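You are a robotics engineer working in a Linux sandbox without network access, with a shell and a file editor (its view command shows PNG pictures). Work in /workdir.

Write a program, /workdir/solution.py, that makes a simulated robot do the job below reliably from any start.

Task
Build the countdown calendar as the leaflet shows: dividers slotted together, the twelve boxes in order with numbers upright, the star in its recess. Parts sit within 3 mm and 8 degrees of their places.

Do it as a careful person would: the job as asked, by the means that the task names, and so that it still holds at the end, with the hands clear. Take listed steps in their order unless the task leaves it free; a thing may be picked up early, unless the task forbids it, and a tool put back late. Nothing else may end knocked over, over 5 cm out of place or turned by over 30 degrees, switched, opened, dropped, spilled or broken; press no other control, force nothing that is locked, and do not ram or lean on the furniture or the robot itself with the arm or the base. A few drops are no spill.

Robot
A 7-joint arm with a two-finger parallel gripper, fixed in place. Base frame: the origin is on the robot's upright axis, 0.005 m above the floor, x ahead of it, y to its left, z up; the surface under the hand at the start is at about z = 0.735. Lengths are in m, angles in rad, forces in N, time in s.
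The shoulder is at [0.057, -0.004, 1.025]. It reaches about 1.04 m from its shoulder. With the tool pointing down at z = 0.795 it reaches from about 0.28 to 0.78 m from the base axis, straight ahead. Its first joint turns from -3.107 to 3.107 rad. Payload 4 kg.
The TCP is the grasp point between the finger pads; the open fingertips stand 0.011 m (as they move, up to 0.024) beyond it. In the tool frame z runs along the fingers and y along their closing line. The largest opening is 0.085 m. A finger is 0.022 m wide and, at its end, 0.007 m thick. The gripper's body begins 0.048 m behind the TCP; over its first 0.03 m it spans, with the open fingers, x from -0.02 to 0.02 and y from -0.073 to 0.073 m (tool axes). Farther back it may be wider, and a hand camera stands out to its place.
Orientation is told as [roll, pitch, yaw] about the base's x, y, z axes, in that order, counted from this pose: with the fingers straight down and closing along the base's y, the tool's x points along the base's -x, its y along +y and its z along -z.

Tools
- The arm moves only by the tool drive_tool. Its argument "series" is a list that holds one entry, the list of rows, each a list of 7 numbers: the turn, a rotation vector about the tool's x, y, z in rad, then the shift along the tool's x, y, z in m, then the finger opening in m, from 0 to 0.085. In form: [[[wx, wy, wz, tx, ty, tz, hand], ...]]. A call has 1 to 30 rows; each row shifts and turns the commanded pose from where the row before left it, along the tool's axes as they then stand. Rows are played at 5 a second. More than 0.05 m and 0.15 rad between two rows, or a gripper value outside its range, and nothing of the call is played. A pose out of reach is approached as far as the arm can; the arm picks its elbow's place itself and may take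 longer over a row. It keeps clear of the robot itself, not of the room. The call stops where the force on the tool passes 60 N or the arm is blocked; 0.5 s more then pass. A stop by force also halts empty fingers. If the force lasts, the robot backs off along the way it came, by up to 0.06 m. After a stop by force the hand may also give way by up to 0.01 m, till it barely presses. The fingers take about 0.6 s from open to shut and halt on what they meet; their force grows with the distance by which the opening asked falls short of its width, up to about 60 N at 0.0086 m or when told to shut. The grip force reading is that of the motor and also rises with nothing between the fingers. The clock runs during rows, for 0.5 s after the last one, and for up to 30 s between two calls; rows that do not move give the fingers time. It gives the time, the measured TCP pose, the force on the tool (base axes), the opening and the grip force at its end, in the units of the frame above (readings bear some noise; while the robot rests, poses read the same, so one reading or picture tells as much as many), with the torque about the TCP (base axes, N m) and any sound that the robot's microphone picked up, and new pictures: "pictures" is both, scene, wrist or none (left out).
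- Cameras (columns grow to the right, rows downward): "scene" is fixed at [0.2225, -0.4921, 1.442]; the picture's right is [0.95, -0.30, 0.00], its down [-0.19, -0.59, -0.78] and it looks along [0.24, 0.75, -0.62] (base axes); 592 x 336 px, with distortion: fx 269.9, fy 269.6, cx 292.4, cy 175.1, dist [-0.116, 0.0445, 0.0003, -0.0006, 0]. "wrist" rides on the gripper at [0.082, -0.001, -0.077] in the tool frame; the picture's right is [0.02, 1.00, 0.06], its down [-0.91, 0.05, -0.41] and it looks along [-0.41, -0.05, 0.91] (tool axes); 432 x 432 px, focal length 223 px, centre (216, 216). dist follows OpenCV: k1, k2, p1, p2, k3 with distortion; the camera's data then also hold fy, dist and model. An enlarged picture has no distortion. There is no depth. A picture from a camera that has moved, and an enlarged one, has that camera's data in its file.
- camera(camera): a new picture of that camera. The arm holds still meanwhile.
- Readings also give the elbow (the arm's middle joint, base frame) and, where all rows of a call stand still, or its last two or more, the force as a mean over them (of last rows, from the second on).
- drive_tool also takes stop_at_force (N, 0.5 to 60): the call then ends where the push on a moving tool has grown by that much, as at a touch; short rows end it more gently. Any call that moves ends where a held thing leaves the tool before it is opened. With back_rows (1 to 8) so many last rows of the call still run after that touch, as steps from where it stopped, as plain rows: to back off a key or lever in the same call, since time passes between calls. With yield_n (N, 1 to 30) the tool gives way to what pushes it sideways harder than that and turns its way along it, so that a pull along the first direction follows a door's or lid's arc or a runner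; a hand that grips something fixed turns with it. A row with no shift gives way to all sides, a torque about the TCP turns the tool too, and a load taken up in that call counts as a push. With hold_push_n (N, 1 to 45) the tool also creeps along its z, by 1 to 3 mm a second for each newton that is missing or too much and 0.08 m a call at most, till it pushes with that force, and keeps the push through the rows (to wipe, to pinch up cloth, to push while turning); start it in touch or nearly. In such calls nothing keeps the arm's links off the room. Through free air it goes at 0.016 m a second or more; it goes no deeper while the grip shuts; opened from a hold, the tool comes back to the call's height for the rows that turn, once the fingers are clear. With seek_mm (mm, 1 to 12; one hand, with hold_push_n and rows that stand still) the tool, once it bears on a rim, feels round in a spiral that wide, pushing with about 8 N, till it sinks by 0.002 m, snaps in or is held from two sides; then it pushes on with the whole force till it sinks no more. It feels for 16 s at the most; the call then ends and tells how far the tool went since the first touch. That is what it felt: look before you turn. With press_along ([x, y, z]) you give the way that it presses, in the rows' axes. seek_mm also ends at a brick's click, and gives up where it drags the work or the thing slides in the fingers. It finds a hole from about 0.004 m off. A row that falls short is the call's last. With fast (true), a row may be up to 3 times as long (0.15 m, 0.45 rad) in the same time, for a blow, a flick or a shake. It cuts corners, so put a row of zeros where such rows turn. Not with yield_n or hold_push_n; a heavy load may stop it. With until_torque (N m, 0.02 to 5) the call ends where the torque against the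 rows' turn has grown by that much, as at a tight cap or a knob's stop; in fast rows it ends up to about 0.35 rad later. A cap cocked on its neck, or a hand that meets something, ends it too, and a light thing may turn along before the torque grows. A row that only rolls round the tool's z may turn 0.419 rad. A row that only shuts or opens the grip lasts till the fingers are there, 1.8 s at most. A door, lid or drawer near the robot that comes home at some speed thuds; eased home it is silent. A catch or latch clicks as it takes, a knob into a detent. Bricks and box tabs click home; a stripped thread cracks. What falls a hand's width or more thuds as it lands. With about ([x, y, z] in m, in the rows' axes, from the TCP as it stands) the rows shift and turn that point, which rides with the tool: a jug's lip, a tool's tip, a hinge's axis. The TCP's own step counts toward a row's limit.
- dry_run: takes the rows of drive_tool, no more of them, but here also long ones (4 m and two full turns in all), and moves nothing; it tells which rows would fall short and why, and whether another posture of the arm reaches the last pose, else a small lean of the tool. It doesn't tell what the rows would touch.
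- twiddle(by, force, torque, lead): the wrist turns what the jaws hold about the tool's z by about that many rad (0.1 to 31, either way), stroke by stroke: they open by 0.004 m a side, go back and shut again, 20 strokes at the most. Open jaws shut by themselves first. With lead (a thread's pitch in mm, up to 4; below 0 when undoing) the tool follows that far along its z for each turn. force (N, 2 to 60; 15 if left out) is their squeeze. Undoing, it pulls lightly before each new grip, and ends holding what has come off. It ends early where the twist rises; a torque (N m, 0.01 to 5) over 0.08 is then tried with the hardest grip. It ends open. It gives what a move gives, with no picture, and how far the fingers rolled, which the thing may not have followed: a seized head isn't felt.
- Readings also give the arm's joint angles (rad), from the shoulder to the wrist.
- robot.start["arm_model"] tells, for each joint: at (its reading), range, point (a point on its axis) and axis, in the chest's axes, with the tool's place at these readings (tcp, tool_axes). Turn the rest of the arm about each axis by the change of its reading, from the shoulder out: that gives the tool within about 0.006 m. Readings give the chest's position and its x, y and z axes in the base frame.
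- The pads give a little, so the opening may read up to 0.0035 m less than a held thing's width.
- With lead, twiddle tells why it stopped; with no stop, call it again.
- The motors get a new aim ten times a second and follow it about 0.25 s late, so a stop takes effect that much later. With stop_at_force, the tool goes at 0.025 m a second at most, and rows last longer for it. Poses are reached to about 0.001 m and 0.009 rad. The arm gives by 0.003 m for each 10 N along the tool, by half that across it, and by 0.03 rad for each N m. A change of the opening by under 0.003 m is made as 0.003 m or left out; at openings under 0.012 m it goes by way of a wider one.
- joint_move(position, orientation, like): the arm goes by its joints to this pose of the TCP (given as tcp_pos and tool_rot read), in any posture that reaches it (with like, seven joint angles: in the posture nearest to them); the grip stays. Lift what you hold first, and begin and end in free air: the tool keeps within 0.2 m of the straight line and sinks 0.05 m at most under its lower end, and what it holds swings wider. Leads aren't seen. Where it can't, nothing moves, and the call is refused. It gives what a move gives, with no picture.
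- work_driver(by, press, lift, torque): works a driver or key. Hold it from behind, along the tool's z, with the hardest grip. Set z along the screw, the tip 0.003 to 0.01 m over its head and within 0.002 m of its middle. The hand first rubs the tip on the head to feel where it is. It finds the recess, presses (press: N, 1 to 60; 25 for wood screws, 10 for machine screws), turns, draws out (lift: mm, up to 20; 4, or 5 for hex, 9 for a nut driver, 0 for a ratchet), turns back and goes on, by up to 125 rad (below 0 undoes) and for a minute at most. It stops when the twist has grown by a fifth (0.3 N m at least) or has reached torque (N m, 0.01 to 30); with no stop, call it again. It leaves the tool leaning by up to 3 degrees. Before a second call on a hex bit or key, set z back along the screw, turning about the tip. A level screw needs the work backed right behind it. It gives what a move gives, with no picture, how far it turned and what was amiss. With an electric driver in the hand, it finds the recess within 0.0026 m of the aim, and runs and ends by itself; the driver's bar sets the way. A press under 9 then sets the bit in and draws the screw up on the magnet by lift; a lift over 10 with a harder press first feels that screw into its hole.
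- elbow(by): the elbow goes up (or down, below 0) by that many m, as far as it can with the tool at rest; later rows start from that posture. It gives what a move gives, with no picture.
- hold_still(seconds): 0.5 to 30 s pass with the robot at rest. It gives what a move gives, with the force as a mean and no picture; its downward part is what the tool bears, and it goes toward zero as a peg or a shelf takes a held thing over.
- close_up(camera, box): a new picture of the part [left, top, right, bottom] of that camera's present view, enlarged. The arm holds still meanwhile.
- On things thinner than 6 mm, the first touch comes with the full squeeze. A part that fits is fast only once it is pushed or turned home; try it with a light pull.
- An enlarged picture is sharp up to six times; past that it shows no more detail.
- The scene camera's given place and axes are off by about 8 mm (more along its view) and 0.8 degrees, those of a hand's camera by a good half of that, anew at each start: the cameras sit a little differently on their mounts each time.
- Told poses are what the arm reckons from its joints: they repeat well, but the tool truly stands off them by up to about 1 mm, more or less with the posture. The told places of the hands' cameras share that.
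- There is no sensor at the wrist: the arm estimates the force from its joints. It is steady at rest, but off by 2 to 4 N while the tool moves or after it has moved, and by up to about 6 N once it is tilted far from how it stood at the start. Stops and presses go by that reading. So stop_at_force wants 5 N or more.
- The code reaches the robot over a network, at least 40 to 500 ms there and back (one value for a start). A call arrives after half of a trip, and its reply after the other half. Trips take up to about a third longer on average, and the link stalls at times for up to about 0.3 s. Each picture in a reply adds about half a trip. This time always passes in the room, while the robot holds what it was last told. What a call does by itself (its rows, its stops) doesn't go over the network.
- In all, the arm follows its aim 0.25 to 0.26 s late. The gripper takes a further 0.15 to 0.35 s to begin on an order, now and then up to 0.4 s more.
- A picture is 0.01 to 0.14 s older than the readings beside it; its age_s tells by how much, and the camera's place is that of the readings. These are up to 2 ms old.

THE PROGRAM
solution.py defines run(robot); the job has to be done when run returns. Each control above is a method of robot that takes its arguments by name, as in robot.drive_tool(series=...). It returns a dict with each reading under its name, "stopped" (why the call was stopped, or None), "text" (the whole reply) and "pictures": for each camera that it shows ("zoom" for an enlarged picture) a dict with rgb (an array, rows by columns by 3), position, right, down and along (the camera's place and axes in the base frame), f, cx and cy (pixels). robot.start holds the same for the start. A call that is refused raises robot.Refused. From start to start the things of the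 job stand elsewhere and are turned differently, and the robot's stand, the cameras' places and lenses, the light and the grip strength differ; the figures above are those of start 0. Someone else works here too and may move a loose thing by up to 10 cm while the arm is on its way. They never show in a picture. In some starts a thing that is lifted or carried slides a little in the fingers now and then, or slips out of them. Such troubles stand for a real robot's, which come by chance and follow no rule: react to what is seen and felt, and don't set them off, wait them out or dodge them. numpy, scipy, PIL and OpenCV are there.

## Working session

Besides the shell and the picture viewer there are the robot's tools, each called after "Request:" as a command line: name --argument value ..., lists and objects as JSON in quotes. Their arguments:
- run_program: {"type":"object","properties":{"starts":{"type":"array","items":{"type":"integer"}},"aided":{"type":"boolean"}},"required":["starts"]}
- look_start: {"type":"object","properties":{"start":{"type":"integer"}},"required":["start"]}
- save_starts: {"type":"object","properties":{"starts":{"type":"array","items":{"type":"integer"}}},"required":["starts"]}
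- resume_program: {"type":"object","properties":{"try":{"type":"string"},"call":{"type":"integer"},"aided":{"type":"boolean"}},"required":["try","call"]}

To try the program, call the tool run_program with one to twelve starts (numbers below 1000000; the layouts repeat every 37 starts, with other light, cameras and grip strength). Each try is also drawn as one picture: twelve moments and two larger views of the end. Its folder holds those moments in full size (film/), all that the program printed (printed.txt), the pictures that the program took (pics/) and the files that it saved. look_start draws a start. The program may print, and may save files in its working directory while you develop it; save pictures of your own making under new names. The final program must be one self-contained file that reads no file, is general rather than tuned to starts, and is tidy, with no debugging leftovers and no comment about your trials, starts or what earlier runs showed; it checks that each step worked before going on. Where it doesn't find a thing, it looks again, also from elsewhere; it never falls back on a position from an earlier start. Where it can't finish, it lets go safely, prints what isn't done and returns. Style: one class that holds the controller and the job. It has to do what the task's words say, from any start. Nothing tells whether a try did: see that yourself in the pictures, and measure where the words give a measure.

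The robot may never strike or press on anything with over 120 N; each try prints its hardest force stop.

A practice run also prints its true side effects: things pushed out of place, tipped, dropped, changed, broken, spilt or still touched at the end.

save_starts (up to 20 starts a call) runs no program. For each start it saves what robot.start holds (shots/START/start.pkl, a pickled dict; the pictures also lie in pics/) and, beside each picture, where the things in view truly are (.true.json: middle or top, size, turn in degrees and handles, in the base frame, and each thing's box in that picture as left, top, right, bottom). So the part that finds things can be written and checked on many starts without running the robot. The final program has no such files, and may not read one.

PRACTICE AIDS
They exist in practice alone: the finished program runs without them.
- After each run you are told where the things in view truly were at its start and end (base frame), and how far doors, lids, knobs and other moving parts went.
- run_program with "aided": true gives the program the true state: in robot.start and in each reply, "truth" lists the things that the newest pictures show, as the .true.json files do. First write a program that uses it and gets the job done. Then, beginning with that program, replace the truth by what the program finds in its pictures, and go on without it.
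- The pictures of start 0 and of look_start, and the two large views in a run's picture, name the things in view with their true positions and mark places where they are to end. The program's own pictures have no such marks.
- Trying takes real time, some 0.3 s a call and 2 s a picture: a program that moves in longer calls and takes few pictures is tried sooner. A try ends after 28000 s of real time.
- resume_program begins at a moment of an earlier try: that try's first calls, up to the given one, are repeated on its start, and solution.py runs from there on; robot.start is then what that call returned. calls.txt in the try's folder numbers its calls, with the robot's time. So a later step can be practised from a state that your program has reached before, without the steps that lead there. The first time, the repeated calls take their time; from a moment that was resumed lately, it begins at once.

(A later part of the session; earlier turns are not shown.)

```bash
cd /workdir && cat src/c_vision.py
```

```text
# ---------------------------------------------------------------- pictures
# A view has a picture (rgb), the camera's pose, f and centre, and the mask of its fingers.

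Sighting = namedtuple("Sighting", "score pose")


def project(view, points, camera=None):
    camera = view.camera if camera is None else camera
    seen = (points - camera[:3, 3]) @ camera[:3, :3]
    return seen[..., :2] / np.maximum(seen[..., 2:], 1e-3) * view.f + view.centre


def sample(image, pixels):
    flat = (pixels.reshape(len(pixels), -1, 2) - 0.5).clip(-9, 9999).astype(np.float32)
    values = cv2.remap(image, flat, None, cv2.INTER_LINEAR, borderMode=cv2.BORDER_REPLICATE)
    return values.reshape(pixels.shape[:-1] + image.shape[2:])


def shown(view, pixels, margin=2):
    """Which pixels lie in the picture and clear of the fingers."""
    size = np.array(view.rgb.shape[1::-1])
    inside = ((pixels > margin) & (pixels < size - margin)).all(-1)
    return inside & (sample(view.fingers, pixels) == 0)


def hide(view, points):
    """Marks what lies behind a body with these corners as not shown."""
    cv2.fillConvexPoly(view.fingers, cv2.convexHull(np.int32(project(view, points))), 255)


def grid(half_x, half_y, step):
    x, y = (np.arange(-round(half / step), round(half / step) + 1) * step
            for half in (half_x, half_y))
    return np.stack([*np.meshgrid(x, -y), np.zeros((len(y), len(x)))], -1)


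def plan_view(view, points):
    """The picture's colours at a grid of points, and which of them it shows."""
    pixels = project(view, points)
    seen = shown(view, pixels)
    spacing = np.median(np.append(norm(np.diff(pixels, axis=1))[seen[:, 1:]], 1))
    smooth = cv2.GaussianBlur(view.rgb, (0, 0), np.clip(0.35 * spacing, 0.1, 4))
    return sample(smooth, pixels), seen


def stencil(shape, yaw, half, step):
    """A shape's outlines, turned and filled, on grid(half, half, step)."""
    middle = round(half / step)
    image = np.zeros((2 * middle + 1,) * 2, np.uint8)
    corners = [place(turn(0, 0, yaw), outline)[:, :2] * [1, -1] / step + middle
               for outline in shape]
    cv2.fillPoly(image, [np.int32(c * 16) for c in corners], 255, cv2.LINE_AA, 4)
    return image.astype(np.float32) / 255


def tint(rgb, weights):
    """A colour contrast that hardly depends on the brightness."""
    return (np.log(rgb + 12) @ np.float32(weights)).astype(np.float32)


def hue(rgb):
    """Colours with most of their brightness taken out."""
    logs = np.log(rgb + 25)
    return logs - 0.7 * logs.mean(-1, keepdims=True)


def colours_at(views, points):
    """The hues of the points, in all views that show them."""
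    pixels = [project(view, points) for view in views]
    return np.concatenate([hue(sample(view.rgb, at))[shown(view, at)]
                           for view, at in zip(views, pixels)])


def find_edges(view, model, pose, span):
    """Looks across each visible edge of the model, span pixels either way."""
    points = place(pose, model.points)
    pixels = project(view, points)
    along = unit(project(view, place(pose, model.points + model.along * 1e-4)) - pixels)
    facing = (unit(origin(view.camera) - points) * (model.normals @ pose[:3, :3].T)).sum(1)
    index = np.flatnonzero((facing > 0.2) & shown(view, pixels, 4))
    if len(index) < 8:
        return None
    pixels, along, faces = pixels[index], along[index], model.faces[index]
    outward = along[:, ::-1] * [-1, 1]
    offsets = np.arange(-span - 4, span + 4.01, 0.5)
    lines = pixels[:, None] + outward[:, None] * offsets[:, None]
    colours = np.mean([sample(view.rgb, lines + k * along[:, None]) for k in (-1.5, 0, 1.5)], 0)
    slope = 2 * norm(gaussian_filter1d(colours, 1.5, axis=1, order=1))
    merit = np.sqrt(slope)
    inner = (offsets > -4 - span / 2) & (offsets < -1)
    for face in set(faces):
        own = colours[faces == face]
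        usual = np.median(own[:, inner], axis=(0, 1))
        merit[faces == face] *= np.roll(1 / (1 + (norm(own - usual) / 30) ** 2), 4, axis=1)
    merit *= (slope >= np.roll(slope, 1, 1)) & (slope > np.roll(slope, -1, 1))
    merit *= (abs(offsets) <= span) * (1 - 0.3 * (offsets / span) ** 2) * shown(view, lines)
    best, row = merit.argmax(1), np.arange(len(index))
    before, peak, after = (slope[row, best + k] for k in (-1, 0, 1))
    offset = offsets[best] + 0.25 * (before - after) / np.minimum(before - 2 * peak + after, -1e-6)
    good = (merit[row, best] > 0.5) & (peak > 3)
    return SimpleNamespace(view=view, sought=index, index=index[good], outward=outward[good],
                           pixels=(pixels + outward * offset[:, None])[good])


def edge_errors(edges, points, camera=None):
    miss = project(edges.view, points[edges.index], camera) - edges.pixels
    return (miss * edges.outward).sum(1)


def fit(views, model, pose, slack, within, frame=None):
    """Moves a model onto the edges of the pictures.

    slack is the doubt about the given pose (three shifts and three turns, in its own axes or in
    those of frame) and within how far off its edges are sought. The score is the share of the
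    edges that were met.
    """
    def moved(x):
        change = x * slack
        return frame @ shift(*change[:3]) @ turn(*change[3:]) @ inverse(frame) @ pose

    def errors(x):
        points = place(moved(x), model.points)
        return np.concatenate([edge_errors(edges, points) for edges in found])

    frame = pose if frame is None else frame
    slack, x = np.array(slack), np.zeros(6)
    density = np.mean([view.f / norm(origin(view.camera) - origin(pose)) for view in views])
    close = max(0.8, 0.25 * MM * density)
    for span in np.maximum(within * density * np.array([1, 0.7, 0.4, 0.2, 0]), 2.5 * close):
        found = [find_edges(view, model, moved(x), span) for view in views]
        found = [edges for edges in found if edges and len(edges.index)]
        if not found:
            return SimpleNamespace(pose=pose, score=0.0, edges=[], met=np.zeros(0, int))
        for width in span * np.array([1, 0.5, 0.3, 0.2, 0.2]):
            miss = errors(x)
            slopes = np.stack([errors(x + step) - miss for step in np.eye(6) * 0.01], 1) / 0.01
            weighted = slopes.T / (1 + (miss / width) ** 2) / close ** 2
            x = x - np.linalg.solve(weighted @ slopes + np.eye(6), weighted @ miss + x)
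    met = np.concatenate([edges.index for edges in found])[abs(errors(x)) < close]
    score = len(met) / sum(len(edges.sought) for edges in found)
    return SimpleNamespace(pose=moved(x), score=score, edges=found, met=met)


def spot_tray(view, middle, half, yaws, scale):
    """The best match of the tray's red rim round a point: its likeness and pose."""
    step = 3 * MM
    points = grid(half, half, step) + [middle[0], middle[1], TABLE_GUESS + TRAY_HEIGHT]
    rgb, seen = plan_view(view, points)
    red = np.clip((tint(rgb, [1, -1.5, 0.5]) - 0.3) * 4, 0, 1) * seen
    eye, best = origin(view.camera), (0.0, None)
    for yaw, size in product(yaws, np.arange(0.82, 1.15, 0.04)):
        rim = stencil([size * outline for outline in tray_outlines()], yaw, 0.18, step)
        pattern = rim - cv2.GaussianBlur(rim, (0, 0), 5)
        match = cv2.filter2D(red, -1, pattern / (pattern * rim).sum())
        at = np.unravel_index(match.argmax(), match.shape)
        if match[at] > best[0]:
            best = (match[at], level(eye + (points[at] - eye) * scale / size, yaw))
    return best
```

```bash
cd /workdir && cat src/d_parts.py
```

```text
@cache
def number_patterns():
    """The knob's disc as a mask, and every number in it at every sixth degree."""
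    words = np.array([[INK.index(c) for c in word] for word in NUMBERS.split()], np.float32)
    inks = words.reshape(3, 15, 4, 17).transpose(0, 2, 1, 3).reshape(12, 15, 17)
    disc = norm(grid(10, 10, 1)) < 9.6
    patterns = np.array([
        cv2.warpAffine(np.pad(-ink, ((4, 2), (2, 2))),
                       cv2.getRotationMatrix2D((10, 10), degrees, 1), (21, 21))[disc]
        for ink in inks for degrees in range(0, 360, 6)])
    return disc, unit(patterns - patterns.mean(1, keepdims=True))


def number_match(patches):
    """The likeness of each patch to each number at each turn."""
    contrast = patches / np.maximum(patches.mean(1, keepdims=True), 1) - 1
    contrast /= np.maximum(norm(contrast), 1.5)[:, None]
    return (contrast @ number_patterns()[1].T).reshape(-1, 12, 60)


def best_of(sightings):
    return max(filter(None, sightings), key=lambda sighting: sighting.score, default=None)


def best_apart(sightings, distance):
    """The best sightings, no two of them closer together than the distance."""
    kept = []
    for one in sorted(sightings, key=lambda sighting: -sighting.score):
        if all(norm(one.pose[:2, 3] - other.pose[:2, 3]) > distance for other in kept):
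            kept.append(one)
    return kept


def spot_boxes(view, plane, half, scale):
    """The numbered knobs that lie in a plane, no farther than half from its middle."""
    disc = number_patterns()[0]
    points = grid(half + 10 * MM, half + 10 * MM, MM * scale)
    rgb, seen = plan_view(view, place(plane, points))
    grey = rgb.mean(-1)
    radius = norm(grid(10, 10, 1))
    inner, rim = (np.float32(zone / zone.sum()) for zone in (radius < 6.5, disc & (radius > 8.2)))
    likely = cv2.filter2D(grey, -1, inner) < 0.92 * cv2.filter2D(grey, -1, rim)
    likely &= cv2.erode(np.uint8(seen & (cv2.blur(grey, (9, 9)) > 50)), np.uint8(disc)) > 0
    likely = likely[10:-10, 10:-10]
    match = number_match(sliding_window_view(grey, disc.shape)[likely][:, disc]).max(1)
    sightings = [Sighting(row.max(), plane @ level(point, row.argmax() * np.pi / 30))
                 for row, point in zip(match, points[10:-10, 10:-10][likely]) if row.max() > 0.75]
    return best_apart(sightings, 25 * MM)


def read_number(view, pose, scale):
    """Reads a box whose pose is known but for quarter turns: likeness, number and true pose."""
    spots = grid(10, 10, 1)[number_patterns()[0]] + grid(0.5, 0.5, 0.25).reshape(-1, 1, 3)
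    match = number_match(plan_view(view, place(pose, spots * MM * scale))[0].mean(-1))
    match = match.max(0)[:, ::15]
    number, quarters = np.unravel_index(match.argmax(), match.shape)
    return match.max(), int(number) + 1, pose @ turn(0, 0, quarters * np.pi / 2)


def spot_star(view, plane, half, scale):
    """The best match of the star's golden top in a plane."""
    points = place(plane, grid(half + 25 * MM, half + 25 * MM, MM * scale))
    rgb, seen = plan_view(view, points)
    gold = np.maximum(np.minimum(rgb[..., 0], 1.3 * rgb[..., 1]) - rgb[..., 2], 0) * seen
    sightings = []
    for yaw in np.radians(np.arange(0, 72, 6)):
        top = stencil([ring(STAR_RADII, 10)], yaw, 24 * MM, MM)
        zone = cv2.dilate(top, np.ones((7, 7)))
        zone /= zone.sum()
        top -= (top * zone).sum()
        spread = cv2.filter2D(gold ** 2, -1, zone) - cv2.filter2D(gold, -1, zone) ** 2
        match = cv2.filter2D(gold, -1, top * zone)
        match /= np.sqrt(np.maximum(spread, 200) * (top ** 2 * zone).sum())
        at = np.unravel_index(match.argmax(), match.shape)
        pose = shift(*points[at] - origin(plane)) @ plane @ turn(0, 0, yaw)
        sightings.append(Sighting(match[at], pose))
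    return [best_of(sightings)]


def wood(rgb):
    """How far the colours are those of bare wood, from 0 to 1."""
    red, green, blue = np.moveaxis(rgb + 5, -1, 0)
    return np.clip((red / green - 0.85) * 8, 0, 1) * np.clip((green / blue - 1.05) * 8, 0, 1)


def spot_dividers(views, plane, half, length):
    """Bright strips of wood of that length, on which all views agree in a plane."""
    step = 1.5 * MM
    points = place(plane, grid(half + length / 2, half + length / 2, step))
    plans = [plan_view(view, points) for view in views]
    agreed = np.min([np.where(seen, wood(rgb) * (rgb[..., 1] + 5) / 200, 9)
                     for rgb, seen in plans], 0)
    agreed *= np.sum([seen for _, seen in plans], 0) >= min(2, len(views))
    middle, piece = len(agreed) // 2, length / step / 5
    sightings = []
    for degrees in range(180):
        warp = cv2.getRotationMatrix2D((middle, middle), -degrees, 1)
        image = cv2.warpAffine(agreed, warp, agreed.shape)
        flanks = [np.roll(image, side, 0) for side in (-2, 2)]
        ridge = np.clip(image - 0.7 * np.maximum(*flanks) - 0.3 * np.minimum(*flanks), -0.2, 0.5)
        pieces, beyond = cv2.blur(ridge, (int(piece), 1)), cv2.blur(ridge.clip(0), (5, 1))
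        along = [np.roll(pieces, round(k * piece), 1) for k in range(-2, 3)]
        match = np.min(along, 0) + np.mean(along, 0)
        for side in (-1, 1):
            match -= 0.4 * np.roll(beyond, side * round(2.5 * piece + 3), 1)
        peaks = (match > 0.15) & (match == cv2.dilate(match, np.ones((5, 41))))
        for row, column in np.argwhere(peaks):
            pose = turn(0, 0, np.radians(degrees)) @ shift(
                (column - middle) * step, (middle - row) * step, 0)
            sightings.append(Sighting(match[row, column], plane @ pose))
    return best_apart(sightings, 6 * MM)


def find_ends(views, pose, length, within, grain):
    """Slides a divider along itself to where the colours change at both of its ends.

    Patches of less than about half the grain, which is in millimetres, are overlooked.
    """
    x = np.arange(-170, 171) * MM
    steps, weights = np.zeros(len(x)), np.full(len(x), 0.5)
    for view in views:
        eye = unit(place(inverse(pose), origin(view.camera)))
        side = np.sign(eye[1]) * DIVIDER_THICKNESS / 2
        lines = [(0, 0)] * int(eye[2] > 0.5)
        lines += [(side, -depth * MM) for depth, least in ((6, 0.15), (12, 0.1), (24, 0.6))
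                  if abs(eye[1]) > least]
        for y, z in lines:
            pixels = project(view, place(pose, np.stack([x, y + 0 * x, z + 0 * x], 1)))
            colours = median_filter(hue(sample(view.rgb, pixels)), (grain, 1))
            seen = minimum_filter(shown(view, pixels), 11) * (1 if z else 3)
            steps += seen * np.tanh(25 * norm(gaussian_filter1d(colours, 1.2, axis=0, order=1)))
            weights += seen
    half = round(length / MM / 2)
    match = np.sqrt(np.roll(steps / weights, half) * np.roll(steps / weights, -half))
    match = gaussian_filter1d(match, 1) * (abs(x) < within)
    return Sighting(match.max(), pose @ shift(x[match.argmax()], 0, 0))


def slot_contrast(views, kind, pose, scale):
    """How clearly a divider's slots show where they would be in that pose."""
    depths = np.array([3, 6, 9, 12]) * MM + (kind == "short") * DIVIDER_HEIGHT / 2
    offsets = np.arange(-8, 8.1, 0.5) * MM
    face = np.sign(pose[2, 1]) * DIVIDER_THICKNESS / 2
    points = np.array([[[[slot + x, face, -depth] for x in offsets] for depth in depths]
                       for slot in DIVIDER_SLOTS[kind]])
    contrasts = []
    for view in views:
        colours = np.log(sample(view.rgb, project(view, place(pose, points * scale))) + 25)
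        unlike = np.minimum(*(norm(colours - colours[:, :, [end]]) for end in (0, -1)))
        contrasts.append(np.median(unlike, 1)[:, abs(offsets) < 3 * MM].max(1))
    return np.sqrt(np.max(contrasts, 0)).mean() ** 2


def on_divider(pose, part):
    """Whether a divider in that pose would run along the top edge of this part."""
    off = abs(inverse(part.pose) @ pose)
    return (off[0, 3] < DIVIDER_LENGTH.get(part.kind, 0) / 2 and off[1, 3] < 7 * MM
            and off[1, 1] > 0.9)


def alike(part, other):
    return (part.kind, part.number) == (other.kind, other.number)


def name_of(part):
    return {"box": f"box {part.number}", "star": "star"}.get(part.kind, f"{part.kind} divider")


def clues(view, colour, blur):
    """For each pixel, how like the colour it is and which way the edges near it run."""
    smooth = cv2.GaussianBlur(view.rgb, (0, 0), 0.8)
    dx, dy = (cv2.Sobel(np.log(smooth + 40), -1, k, 1 - k) / 8 for k in (1, 0))
    xx, xy, yy = (dx * dx).sum(-1), (dx * dy).sum(-1), (dy * dy).sum(-1)
    edges = np.dstack([yy - xx, -2 * xy]) / (xx + yy + 0.05 ** 2)[..., None]
    edges = cv2.GaussianBlur(edges, (0, 0), blur) * max(1, blur / 1.5)
    like = 1 / (1 + (norm(hue(smooth) - colour) / 0.3) ** 4) / (1 + (xx + yy) / 0.06 ** 2)
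    return np.float32(np.dstack([cv2.GaussianBlur(like, (0, 0), blur / 2), np.tanh(edges)]))


def rate(views, images, model, poses):
    """How well the model meets the clues of the views at each of many poses."""
    total, weight = 0.0, 0.0
    for view, image in zip(views, images):
        seen = np.float32(inverse(view.camera) @ poses)
        axes, at = seen[:, :3, :3].transpose(0, 2, 1), seen[:, None, :3, 3]
        points, inside, along, normals = (
            np.float32(values) @ axes
            for values in (model.points, model.inside, model.along, model.normals))
        points, inside = points + at, inside + at
        facing = np.clip(-3 * (normals * points).sum(-1) / at[..., 2], 1e-6, 1)
        heading = along[..., :2] * points[..., 2:] - points[..., :2] * along[..., 2:]
        x, y = np.moveaxis(unit(heading), -1, 0)
        edge, face = (sample(image, p[..., :2] / p[..., 2:] * view.f + np.float32(view.centre))
                      for p in (points, inside))
        match = (x * x - y * y) * edge[..., 1] + 2 * x * y * edge[..., 2]
        total += (facing * face[..., 0] * (0.15 + match)).sum(1)
        weight += facing.sum(1)
    return total / weight


def spot_fallen(views, model, colour, centres, taken, random):
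    """The likeliest poses, at any tilt, of a body of one colour near the given centres.

    Many random poses are jolted less and less, and the best of them are kept each time. Poses
    whose middle comes close to one of the taken points don't count.
    """
    middle = (model.points.min(0) + model.points.max(0)) / 2
    model = subset(model, np.linspace(0, len(model.points) - 1, 56).astype(int))
    model.points, model.inside = model.points - middle, model.inside - middle
    levers = norm(np.cross(model.points[:, None], np.eye(3))).max(0)
    density = np.mean([view.f / norm(origin(view.camera) - centres.mean(0)) for view in views])
    odds = np.min([sample(clues(view, colour, 10 * MM * density), project(view, centres))[:, 0]
                   for view in views], 0).astype(float) ** 3 + 1e-12
    poses = np.tile(np.eye(4), (20000, 1, 1))
    poses[:, :3, 3] = random.choice(centres, len(poses), p=odds / odds.sum())
    steepest = 0.5 if levers[1] > 50 * MM else 0.8
    angles = random.uniform(-1, 1, (len(poses), 3)) * [np.pi, steepest, np.pi]
    poses[:, :3, :3] = Rotation.from_euler("xyz", angles).as_matrix()
    for step, count in zip(np.geomspace(5, 0.6, 14) * MM, np.geomspace(1000, 28, 14, dtype=int)):
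        images = [clues(view, colour, max(0.7, 0.5 * step * density)) for view in views]
        free = (norm(poses[:, None, :3, 3] - taken) > 12 * MM).all(1)
        poses = poses[np.argsort(-rate(views, images, model, poses) - free)]
        firsts = np.unique(np.round(poses[:, :3, 3] / (6 * MM)), axis=0, return_index=True)[1]
        tries = np.repeat(poses[np.sort(firsts)[:count]], 8000 // count, 0)
        jolts = random.normal(0, 0.6 * step, (len(tries), 6))
        jolts[::8000 // count] = 0
        tries[:, :3, 3] += jolts[:, :3] * [1, 1, 2]
        turns = Rotation.from_rotvec(1.5 * jolts[:, 3:] / levers).as_matrix()
        tries[:, :3, :3] = tries[:, :3, :3] @ turns
        scores = rate(views, images, model, tries).reshape(-1, 8000 // count)
        poses = tries.reshape(*scores.shape, 4, 4)[np.arange(len(scores)), scores.argmax(1)]
    return best_apart([Sighting(score, pose @ shift(*-middle))
                       for score, pose in zip(scores.max(1), poses)], 0)[:5]
```

```bash
cd /workdir && cat src/e_control.py src/f_find.py
```

```text
class CalendarBuilder:
    """The controller and the job."""

    def __init__(self, robot):
        self.robot = robot
        self.read(robot.start)
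        self.aim = self.tool
        self.gap = OPEN
        self.mount = inverse(self.tool) @ self.told_camera(robot.start["pictures"]["wrist"])
        self.mount_error = np.eye(4)
        self.scale = 0.96
        self.tray = None
        self.mat = None
        self.models = {}
        self.steps = self.leaflet()
        self.loose = []
        self.placed = {}
        self.held = None
        self.slip = None
        self.misses = np.zeros((0, 4, 4))
        self.random = np.random.default_rng(0)

    # ------------------------------------------------------------ moving

    def read(self, reply):
        self.reading = reply
        rotation = Rotation.from_euler("xyz", reply["tool_rot"]).as_rotvec()
        self.tool = shift(*reply["tcp_pos"]) @ turn(*rotation) @ DOWN

    def play(self, poses, **options):
        """Drives through the poses, one to a row. False if the arm didn't get there."""
        for first in range(0, len(poses), 30):
            rows = []
            for pose in poses[first:first + 30]:
                step = inverse(self.aim) @ pose
                row = np.round([*rotvec(step), *origin(step), self.gap], 4)
                self.aim = self.aim @ shift(*row[3:6]) @ turn(*row[:3])
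                rows.append(row.tolist())
            self.read(self.robot.drive_tool(series=[rows], **options))
            miss = inverse(self.aim) @ self.tool
            short = norm(origin(miss)) > 5 * MM or norm(rotvec(miss)) > 0.04
            short = short or bool(self.reading["stopped"])
            if short:
                self.aim = self.tool
            if self.held and self.reading["finger_gap"] < self.held.least_gap:
                self.held, self.slip = None, origin(self.tool @ self.held.pose)
                raise RuntimeError("it slipped out of the fingers")
            if short:
                return False
        return True

    def line(self, start, goal, step=0.045):
        """Poses from start to goal; the hand turns the way that its last joint allows."""
        a, b = start @ DOWN, goal @ DOWN
        joint = twist_of(start)
        if start is self.aim:
            joint = self.reading["joint angles"][6]
        swing = wrap(bearing(wrist_of(goal)) - bearing(wrist_of(start)))
        wanted = twist_of(goal) - joint + swing
        spin = wanted + wrap(yaw_of(b) - yaw_of(a) - wanted)
        if self.held:
            first, last = (tilt_of(turn(0, 0, -yaw_of(end)) @ end) for end in (a, b))
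        else:
            first, last = tilt_of(a), tilt_of(b)
        way = origin(b) - origin(a)
        count = int(max(norm(way) / step, (abs(spin) + norm(last - first)) / 0.145)) + 1
        poses = []
        for share in np.arange(1, count + 1) / count:
            lean, yaw = turn(*first + (last - first) * share), turn(0, 0, yaw_of(a) + spin * share)
            attitude = yaw @ lean if self.held else lean @ yaw
            poses.append(drawn_in(shift(*origin(a) + way * share) @ attitude @ DOWN))
        return poses

    def move(self, *goals, step=0.045):
        """Moves through free air by way of the goals and comes to rest."""
        poses = [self.aim]
        for goal in goals:
            poses += self.line(poses[-1], goal, step)
        if not self.play(poses[1:] + poses[-1:]):
            return False
        miss = inverse(self.aim) @ self.tool
        self.aim = self.aim @ shift(*origin(miss) * 0.4) @ turn(*rotvec(miss) * 0.1)
        return True

    def ease(self, goal, force=8, step=4 * MM):
        """Moves slowly down to the goal, or until it touches, and rests without pressing."""
        self.play(self.line(self.aim, goal, step) + [goal], stop_at_force=force)
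        lag = self.tool[2, 3] - self.aim[2, 3]
        if lag > 0.8 * MM:
            self.play([raised(self.aim, lag)] * 2)

    def travel(self, goal, *then):
        """Goes to the goal over everything that stands on the table, and on from there."""
        safe = TABLE_GUESS + 0.2 if self.tray is None else self.tray[2, 3] + 0.078
        for _ in range(3):
            over = [raised(pose, safe - pose[2, 3])
                    for pose in (self.aim, goal) if pose[2, 3] < safe - 7 * MM]
            if self.move(*[leaned(pose, origin(pose), FULL_REACH) for pose in over], goal, *then):
                return
            log("SHORT", p6(inverse(self.tray) @ goal @ DOWN), p6(inverse(self.tray) @ self.tool @ DOWN), self.reading["joint angles"])  #DEV
        raise RuntimeError("the arm doesn't get to where it should")

    def grip(self, gap):
        """Opens or shuts the fingers and gives the opening that they reach."""
        self.gap = float(np.clip(gap, 0, OPEN))
        self.play([self.aim] * 2, stop_at_force=25)
        return self.reading["finger_gap"]

    # ------------------------------------------------------------ looking

    @staticmethod
    def told_camera(picture):
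        camera = shift(*picture["position"])
        axes = np.stack([picture["right"], picture["down"], picture["along"]], 1)
        camera[:3, :3] = Rotation.from_matrix(axes).as_matrix()
        return camera

    def view_of(self, picture, on_hand=True):
        told = self.told_camera(picture)
        view = SimpleNamespace(
            rgb=np.asarray(picture["rgb"], np.float32), f=picture["f"], told=told, camera=told,
            centre=np.array([picture["cx"], picture["cy"]]), tool=told @ inverse(self.mount),
            fingers=np.zeros(picture["rgb"].shape[:2], np.uint8))
        if on_hand:
            view.camera = told @ self.mount_error
            pad = self.reading["finger_gap"] / 2
            tip = fingertip(2 * pad)
            blocks = [(0.0115, pad - 0.0004, pad + 0.0075, tip + 0.0007, tip - 0.04),
                      (0.009, pad, pad + 0.015, tip - 0.003, tip - 0.04),
                      (0.016, pad - 0.001, pad + 0.034, tip - 0.035, tip - 0.055),
                      (0.021, 0.0, 0.075, -0.046, -0.06)]
            for half, inner, outer, low, high in blocks:
                for side in (-1, 1):
                    corners = [[x, side * y, z] for x in (-half, half)
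                               for y in (inner, outer) for z in (low, high)]
                    hide(view, place(view.tool, corners))
        return view

    def picture(self, points=None, margin=0.0):
        """A view from the hand's camera: all of it, or enlarged round the points."""
        lens = self.robot.start["pictures"]["wrist"]
        size = np.array(lens["rgb"].shape[1::-1])
        if points is not None:
            seen = place(inverse(self.tool @ self.mount @ self.mount_error), np.atleast_2d(points))
            zoom = lens["f"] / np.maximum(seen[:, 2:], 0.02)
            centre = [lens["cx"], lens["cy"]]
            low = np.clip(((seen[:, :2] - margin) * zoom + centre).min(0), 0, size)
            high = np.clip(((seen[:, :2] + margin) * zoom + centre).max(0), 0, size)
            side = int(max(*(high - low), size.min() / 6))
            if side < 0.95 * size.min():
                left, top = np.clip((low + high - side) / 2, 0, size - side).astype(int).tolist()
                reply = self.robot.close_up(camera="wrist", box=[left, top, left + side, top + side])
                return self.view_of(reply["pictures"]["zoom"])
        return self.view_of(self.robot.camera(camera="wrist")["pictures"]["wrist"])

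    def viewpoint(self, point, distance, twist, tilt=0.0):
        """A tool pose that has the point that far under the camera, tilted across the arm."""
        outward = unit((point - SHOULDER) * [1, 1, 0])
        tool = turn(*outward * tilt) @ turn(0, 0, bearing(outward) - np.pi + twist) @ DOWN
        target = origin(self.mount) + [-0.075, 0, distance]
        return leaned(shift(*point) @ tool @ shift(*-target), point)

    def look_down(self, point, distance, yaw):
        """Takes the camera over a point, with the hand open and turned to that yaw."""
        self.gap = OPEN
        self.travel(self.viewpoint(point, distance, wrap(yaw - bearing(point - SHOULDER) + np.pi)))

    # ------------------------------------------------------------ the tray

    def sight_tray(self, view, guess, yaws):
        likeness, pose = spot_tray(view, origin(guess), 0.25, yaws, self.scale)
        if likeness < 0.3:
            return None
        slack = [0.01, 0.01, 0.02, 0.01, 0.01, 0.1]
        found = fit([view], edge_model("tray", self.scale), pose, slack, 8 * MM)
        found = fit([view], edge_model("tray", self.scale), found.pose, slack, 4 * MM)
        return found if found.score > 0.55 else None

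    def first_views(self):
        """Views in which to seek the tray: those at hand, then a sweep over the table."""
        yield self.view_of(self.robot.start["pictures"]["wrist"])
        height, width = self.robot.start["pictures"]["scene"]["rgb"].shape[:2]
        reply = self.robot.close_up(camera="scene", box=[0, 0, width, height])
        yield self.view_of(reply["pictures"]["zoom"], on_hand=False)
        ahead = bearing(origin(self.tool))
        for angle in ahead + np.array([0, 0.5, 1, 0, -0.5, -1]):
            point = np.array([0.55 * np.cos(angle), 0.55 * np.sin(angle), TABLE_GUESS])
            self.travel(self.viewpoint(point, 0.4, np.pi / 2))
            yield self.picture()

    def find_tray(self):
        yaws = np.radians(np.arange(0, 360, 6))
        for view in self.first_views():
            likeness, guess = spot_tray(view, origin(self.tool), 0.7, yaws[::2], self.scale)
            if likeness > 0.35:
                self.travel(self.viewpoint(origin(guess), 0.36, np.pi / 2))
                found = self.sight_tray(self.picture(origin(guess), 0.18), guess, yaws)
                if found:
                    return found
        raise RuntimeError("the tray is nowhere to be seen")

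    def calibrate(self):
        """Measures the tray's pose, the kit's scale and how the camera truly sits on the hand."""
        sights = [self.find_tray()]
        guess = level(origin(sights[0].pose), yaw_of(sights[0].pose))
        corners = place(guess, tray_outlines()[0])
        for twist, tilt in ((2.1, 0), (1.57, -0.45), (1.2, 0.5), (0, 0), (-1.2, -0.5), (-2.0, 0)):
            self.travel(self.viewpoint(corners.mean(0), 0.24, twist, tilt))
            sights.append(self.sight_tray(self.picture(corners, 0.02), guess, [yaw_of(guess)]))
        found = [sight.edges[0] for sight in sights if sight]
        if len(found) < 5:
            raise RuntimeError("the tray can't be measured")
        model = edge_model("tray", 1.0)

        def errors(x):
            points = place(level(x[:3], x[3]), model.points * x[4])
            error = shift(*x[5:8]) @ turn(*x[8:])
            misses = [edge_errors(edges, points, edges.view.told @ error) for edges in found]
            return np.concatenate([*misses, x[5:] * 100])

        x = [*origin(guess), yaw_of(guess), self.scale, 0, 0, 0, 0, 0, 0]
        x = least_squares(errors, x, x_scale=MM).x
        x = least_squares(errors, x, loss="soft_l1", f_scale=0.7, x_scale=MM).x
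        self.tray, self.scale = level(x[:3], x[3]), x[4]
        self.mount_error = shift(*x[5:8]) @ turn(*x[8:])
        self.mat = x[2] - TRAY_HEIGHT * self.scale
        log("calib", x, [s and round(s.score, 2) for s in sights], np.median(abs(errors(x))))  #DEV
        self.models = {kind: edge_model(kind, self.scale)
                       for kind in ("tray", "long", "short", "box", "star")}

    def check_tray(self):
        """Measures the tray's pose anew from where the hand stands."""
        view = self.picture(place(self.tray, self.models["tray"].points), 0.01)
        hide(view, place(view.tool @ self.held.pose, self.models[self.held.part.kind].points))
        slack = [MM, MM, 0.3 * MM, 0.001, 0.001, 0.01]
        found = fit([view], self.models["tray"], self.tray, slack, 3 * MM)
        log("tray", found.score, len(found.met), p6(inverse(self.tray) @ found.pose))  #DEV
        if found.score > 0.5:
            self.tray = level([*found.pose[:2, 3], self.tray[2, 3]], yaw_of(found.pose))

    # ------------------------------------------------------------ finding the parts

    def over_tray(self, points):
        """Which of the points lie over the tray, or beside its gable."""
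        x, y, _ = place(inverse(self.tray), points).T / self.scale
        return (abs(x) < TRAY_OUTER[0]) & (y > -TRAY_OUTER[1]) & (y < TRAY_APEX)

    def points_of(self, part):
        return place(part.pose, self.models[part.kind].points)

    def model_at(self, kind, pose):
        """The edges of a part; of one that stands sunk in the tray, only those of its top."""
        model = self.models[kind]
        x, y, z = place(inverse(self.tray), origin(pose)) / self.scale
        sunk = abs(x) < TRAY_INNER[0] and abs(y) < TRAY_INNER[1] and z < KINDS[kind].height - 0.02
        return subset(model, model.normals[:, 2] > 0.9) if sunk and not tipped(pose) else model

    def upended(self, kind, pose):
        """The other pose in which the part's body fills the same room."""
        height = KINDS[kind].height + (kind == "box") * KNOB_HEIGHT
        return pose @ shift(0, 0, -height * self.scale) @ turn(np.pi, 0, 0)

    def measure(self, kind, views, guess):
        """The part that the views show at about that pose, or None."""
        model, number = self.model_at(kind, guess), 0
        points, glimpses = place(guess, model.points), views
        views = [view for view in glimpses if shown(view, project(view, points)).mean() > 0.55]
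        if not views:
            return None
        if kind == "box":
            found = fit(views, model, guess, [0.002, 0.002, 0.004, 0.1, 0.1, 0.1], 4 * MM)
            likeness, number, pose = read_number(views[0], found.pose, self.scale)
            score = (likeness + 3 * found.score) / 4 * (likeness > (0.75 if tipped(pose) else 0.88))
        elif kind == "star":
            found = fit(views, model, guess, [0.002, 0.002, 0.004, 0.05, 0.05, 0.1], 4 * MM)
            pose, score = found.pose, found.score ** 2
        elif tipped(guess):
            found = fit(views, model, guess, [0.004, 0.002, 0.002, 0.15, 0.03, 0.03], 5 * MM)
            contrast, pose = self.slots_up(kind, views, found.pose)
            score = np.sqrt(found.score * min(1, contrast / 0.4))
        else:
            slack = [0.002, 0.001, 0.002, 0.01, 0.02, 0.02]
            found = fit(views, model, guess, slack, 2 * MM)
            ends = find_ends(glimpses, found.pose, DIVIDER_LENGTH[kind] * self.scale, 12 * MM, 3)
            found = fit(views, model, ends.pose, slack, 2 * MM)
            pose, score = found.pose, np.cbrt(ends.score * found.score ** 2)
        if score < 0.52:
            return None
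        top = place(pose, model.inside[(model.normals[:, 2] > 0.9) & (model.faces >= (kind == "box"))])
        return SimpleNamespace(kind=kind, number=number, pose=self.rested(kind, pose), score=score,
                               colour=np.median(colours_at(views, top), 0), views=views)

    def slots_up(self, kind, views, pose):
        """Which way up a divider in that pose is, by its slots, and how clearly they show."""
        ways = [Sighting(slot_contrast(views, kind, way, self.scale), way)
                for way in (pose, self.upended(kind, pose))]
        return max(ways, key=lambda way: way.score + 0.1 * way.pose[2, 2])

    def rested(self, kind, pose):
        """The pose, set level on the tray, the mat or the table if it seems to stand on one."""
        foot = pose[2, 3] - KINDS[kind].height * self.scale
        for ground in (self.tray[2, 3], self.mat, self.mat - MAT_THICKNESS):
            if abs(foot - ground) < 2 * MM and pose[2, 2] > np.cos(0.03):
                return raised(level(origin(pose), yaw_of(pose)), ground - foot)
        return pose

    def spot_blocks(self, kind, views, planes, half):
        """The boxes or stars whose tops lie in the planes, within half of their middles."""
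        spotter = spot_boxes if kind == "box" else spot_star
        parts = [self.measure(kind, [view], one.pose) for view, plane in product(views, planes)
                 for one in spotter(view, plane, half, self.scale) if one.score > 0.75]
        return best_apart(filter(None, parts), 25 * MM)

    def spot_standing(self, views, planes, half):
        """The dividers whose top edges lie in the planes, within half of their middles."""
        lengths = {kind: length * self.scale for kind, length in DIVIDER_LENGTH.items()}
        sightings = [one for plane in planes
                     for one in spot_dividers(views, plane, half, lengths["short"])]
        parts, slack = [], [0.002, 0.001, 0.001, 0.01, 0.01, 0.02]
        for _, guess in best_apart(sightings, -1)[:30]:
            if any(on_divider(guess, other) for other in parts):
                continue
            line = fit(views, self.model_at("short", guess), guess, slack, 2 * MM).pose
            ends = {kind: find_ends(views, line, lengths[kind], 0.075, 15) for kind in lengths}
            part = best_of(self.measure(kind, views, end.pose)
                           for kind, end in ends.items() if end.score > 0.5)
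            if part and not any(on_divider(part.pose, other) for other in parts):
                parts.append(part)
        return parts

    def planes(self, kind, x, y, grounds):
        """The planes of the tops of such parts, if they stand so high over the mat."""
        top = (KINDS[kind].height - TRAY_HEIGHT) * self.scale
        return [self.tray @ shift(x, y, top + ground) for ground in grounds]

    def stand_over(self, x, y):
        """Takes the camera over a spot, given in the tray's axes."""
        point = place(self.tray, [x, y, 0])
        point[:2] *= max(1.0, 0.4 / norm(point[:2]))
        self.look_down(point, 0.3, yaw_of(self.tray))

    def others(self):
        """All parts but the one that is being worked on."""
        return self.loose + list(self.placed.values())

    def is_new(self, part):
        if part.kind in DIVIDER_LENGTH:
            return not any(on_divider(part.pose, other) for other in self.others())
        return not any(alike(part, other) for other in self.others())

    def survey(self, aside=0.0, back=0.0):
        """Looks over the whole table and adds the parts that aren't listed yet."""
        columns = aside + 0.2 * np.arange(-2, 3)
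        stations = [(x, -0.06, (-0.11, 0.09)) for x in columns]
        stations += [(x, 0.16, (0.08,)) for x in columns[::-1]]
        views, parts = [], []
        for x, y, rows in stations:
            self.stand_over(x, y + back)
            for row in np.add(rows, back):
                views.append(self.picture(place(self.tray, rectangle(0.14, 0.12) + [x, row, 0])))
                for kind in ("box", "star"):
                    planes = self.planes(kind, x, row, (0, 0.03))
                    parts += self.spot_blocks(kind, views[-1:], planes, 0.17)
        parts = best_apart(parts, 25 * MM)
        parts += self.spot_standing(views, self.planes("short", 0, 0, (0, -MAT_THICKNESS)), 0.4)
        for part in best_apart(parts, 0):
            listed, needed = (sum(alike(part, other) for other in group)
                              for group in (self.others(), self.steps))
            if listed < needed and self.is_new(part):
                self.loose.append(part)
                log("loose", part.kind, part.number, part.score, p6(inverse(self.tray) @ part.pose))  #DEV

    def starts(self, kind, view, guess):
        """Poses near the guess from which to measure a part, the likeliest first."""
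        if kind in DIVIDER_LENGTH:
            steps = [(0, 0, 0), (0, -2, 0), (0, 2, 0), (0, 0, -6), (0, 0, 6), (0, 0, 12)]
            if tipped(guess):
                steps = [(x, 0, 0) for x in (0, -7, 7, -14, 14)] + [(0, 0, -6), (0, 0, 6)]
            return [guess @ shift(*np.multiply(step, MM)) for step in steps]
        spotter = spot_boxes if kind == "box" else spot_star
        tops = [one.pose for one in spotter(view, guess, 10 * MM, self.scale)] + [guess]
        tilts = [(0, 0, 0), *ring(0.3, 6), *ring(0.6, 12)]
        return [top @ turn(*tilt) for tilt in tilts for top in tops]

    def look_at(self, wanted, guess, yaw=None):
        """The wanted part, seen from close by, if it is near the guess; else None.

        Dividers, and parts that don't stand upright, are looked at from two sides.
        """
        kind, divider = wanted.kind, wanted.kind in DIVIDER_LENGTH
        points = place(guess, self.models[kind].points)
        if yaw is None or tipped(guess):
            yaw = sideways(bearing(guess[:3, 0] if divider else tilt_of(guess)), origin(guess))
        across = place(turn(0, 0, yaw), [0, 0.065, 0])
        across *= np.copysign(1, across @ guess[:3, 2])
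        views, parts = [], []
        for side in (1, -1) if divider or tipped(guess) else (0,):
            self.look_down(origin(guess) + side * across, 0.175 if side else 0.145, yaw)
            views.append(self.picture(points, 15 * MM))
        for start in self.starts(kind, views[0], guess):
            part = self.measure(kind, views, start)
            if part and part.score > 0.6 and alike(part, wanted) and self.is_new(part):
                parts.append(part)
                if part.score > 0.9:
                    break
        part = best_of(parts)
        log("look", kind, part and (part.number, round(float(part.score), 2), p6(inverse(guess) @ part.pose).round(1), p6(inverse(self.tray) @ part.pose).round(1)))  #DEV
        if part and tipped(part.pose) and not tipped(guess):
            return self.look_at(wanted, part.pose)
        return part

    def guesses(self, lost, views, point):
        """Poses in which the views may show the lost part near a point: upright ones first."""
        kind, model = lost.kind, self.models[lost.kind]
        x, y, _ = place(inverse(self.tray), point)
        if kind in DIVIDER_LENGTH:
            grounds = (0, -MAT_THICKNESS, TRAY_HEIGHT * self.scale)
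            parts = self.spot_standing(views, self.planes(kind, x, y, grounds), 0.12)
            plain = abs(model.normals[:, 1]) > 0.9
        else:
            parts = self.spot_blocks(kind, views, self.planes(kind, x, y, (0, 0.018, 0.036)), 0.13)
            plain = model.faces >= (kind == "box")
        yield from (part.pose for part in best_apart(parts, 0)
                    if alike(part, lost) and self.is_new(part) and part.score > 0.68)
        taken = [self.points_of(other).mean(0) for other in self.others()]
        centres = self.random.uniform([-0.11, -0.11, -MAT_THICKNESS], [0.11, 0.11, 0.07], (30000, 3))
        centres += [*point[:2], self.mat]
        slack = [0.002, 0.002, 0.002, 0.1, 0.05, 0.05]
        for _ in range(3):
            fits = []
            for one in spot_fallen(views, subset(model, plain), lost.colour, centres, taken,
                                   self.random):
                found = fit(views, model, one.pose, slack, 2.5 * MM)
                fits.append(Sighting(one.score * found.score, found.pose))
            score, pose = best_of(fits)
            log("fallen", score, p6(inverse(self.tray) @ pose))  #DEV
            if score < 0.08:
                return
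            taken.append(place(pose, model.points[plain]).mean(0))
            ways = sorted([pose, self.upended(kind, pose)], key=lambda way: -way[2, 2])
            yield self.slots_up(kind, views, pose).pose if kind in DIVIDER_LENGTH else ways[0]
            if kind == "box" and ways[1][2, 2] > -0.4:
                yield ways[1]

    def search(self, lost, point):
        """Looks round a point from three sides for a part that was moved or has fallen."""
        x, y, _ = place(inverse(self.tray), point)
        half = 0.18 if lost.kind in DIVIDER_LENGTH else 0.13
        views = []
        for aside, back in ((0.04, -0.11), (-0.07, 0), (0.04, 0.11)):
            self.stand_over(x + aside, y + back)
            views.append(self.picture(place(self.tray, rectangle(half, 0.12) + [x, y, 0])))
        looks = (self.look_at(lost, guess) for guess in self.guesses(lost, views, point))
        return next(filter(None, looks), None)

    def unlist(self, wanted):
        """Takes such a part off the list of loose ones: the nearest that stands, or the topmost."""
        def order(part):
            middle = self.points_of(part).mean(0)
            return (1, -middle[2]) if tipped(part.pose) else (0, norm(middle - SHOULDER))

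        part = min((part for part in self.loose if alike(part, wanted)), key=order, default=None)
        self.loose = [other for other in self.loose if other is not part]
        return part

    def looks_for(self, part, target):
        """Looks for a part where it was, then ever more widely, and yields what each look finds."""
        point = origin(part.pose)
        if self.slip is not None:
            middle, self.slip = self.slip, None
            yield self.search(part, middle)
        yield self.look_at(part, part.pose, yaw_of(self.plan_grasp(part, target)[0] @ DOWN))
        yield self.search(part, point)
        for aside in ((0.1, 0.1, 0), (0.1, -0.1, 0), (-0.1, -0.1, 0), (-0.1, 0.1, 0)):
            yield self.search(part, point + aside)
        self.survey()
        other = self.unlist(part)
        yield other and self.look_at(other, other.pose)
```

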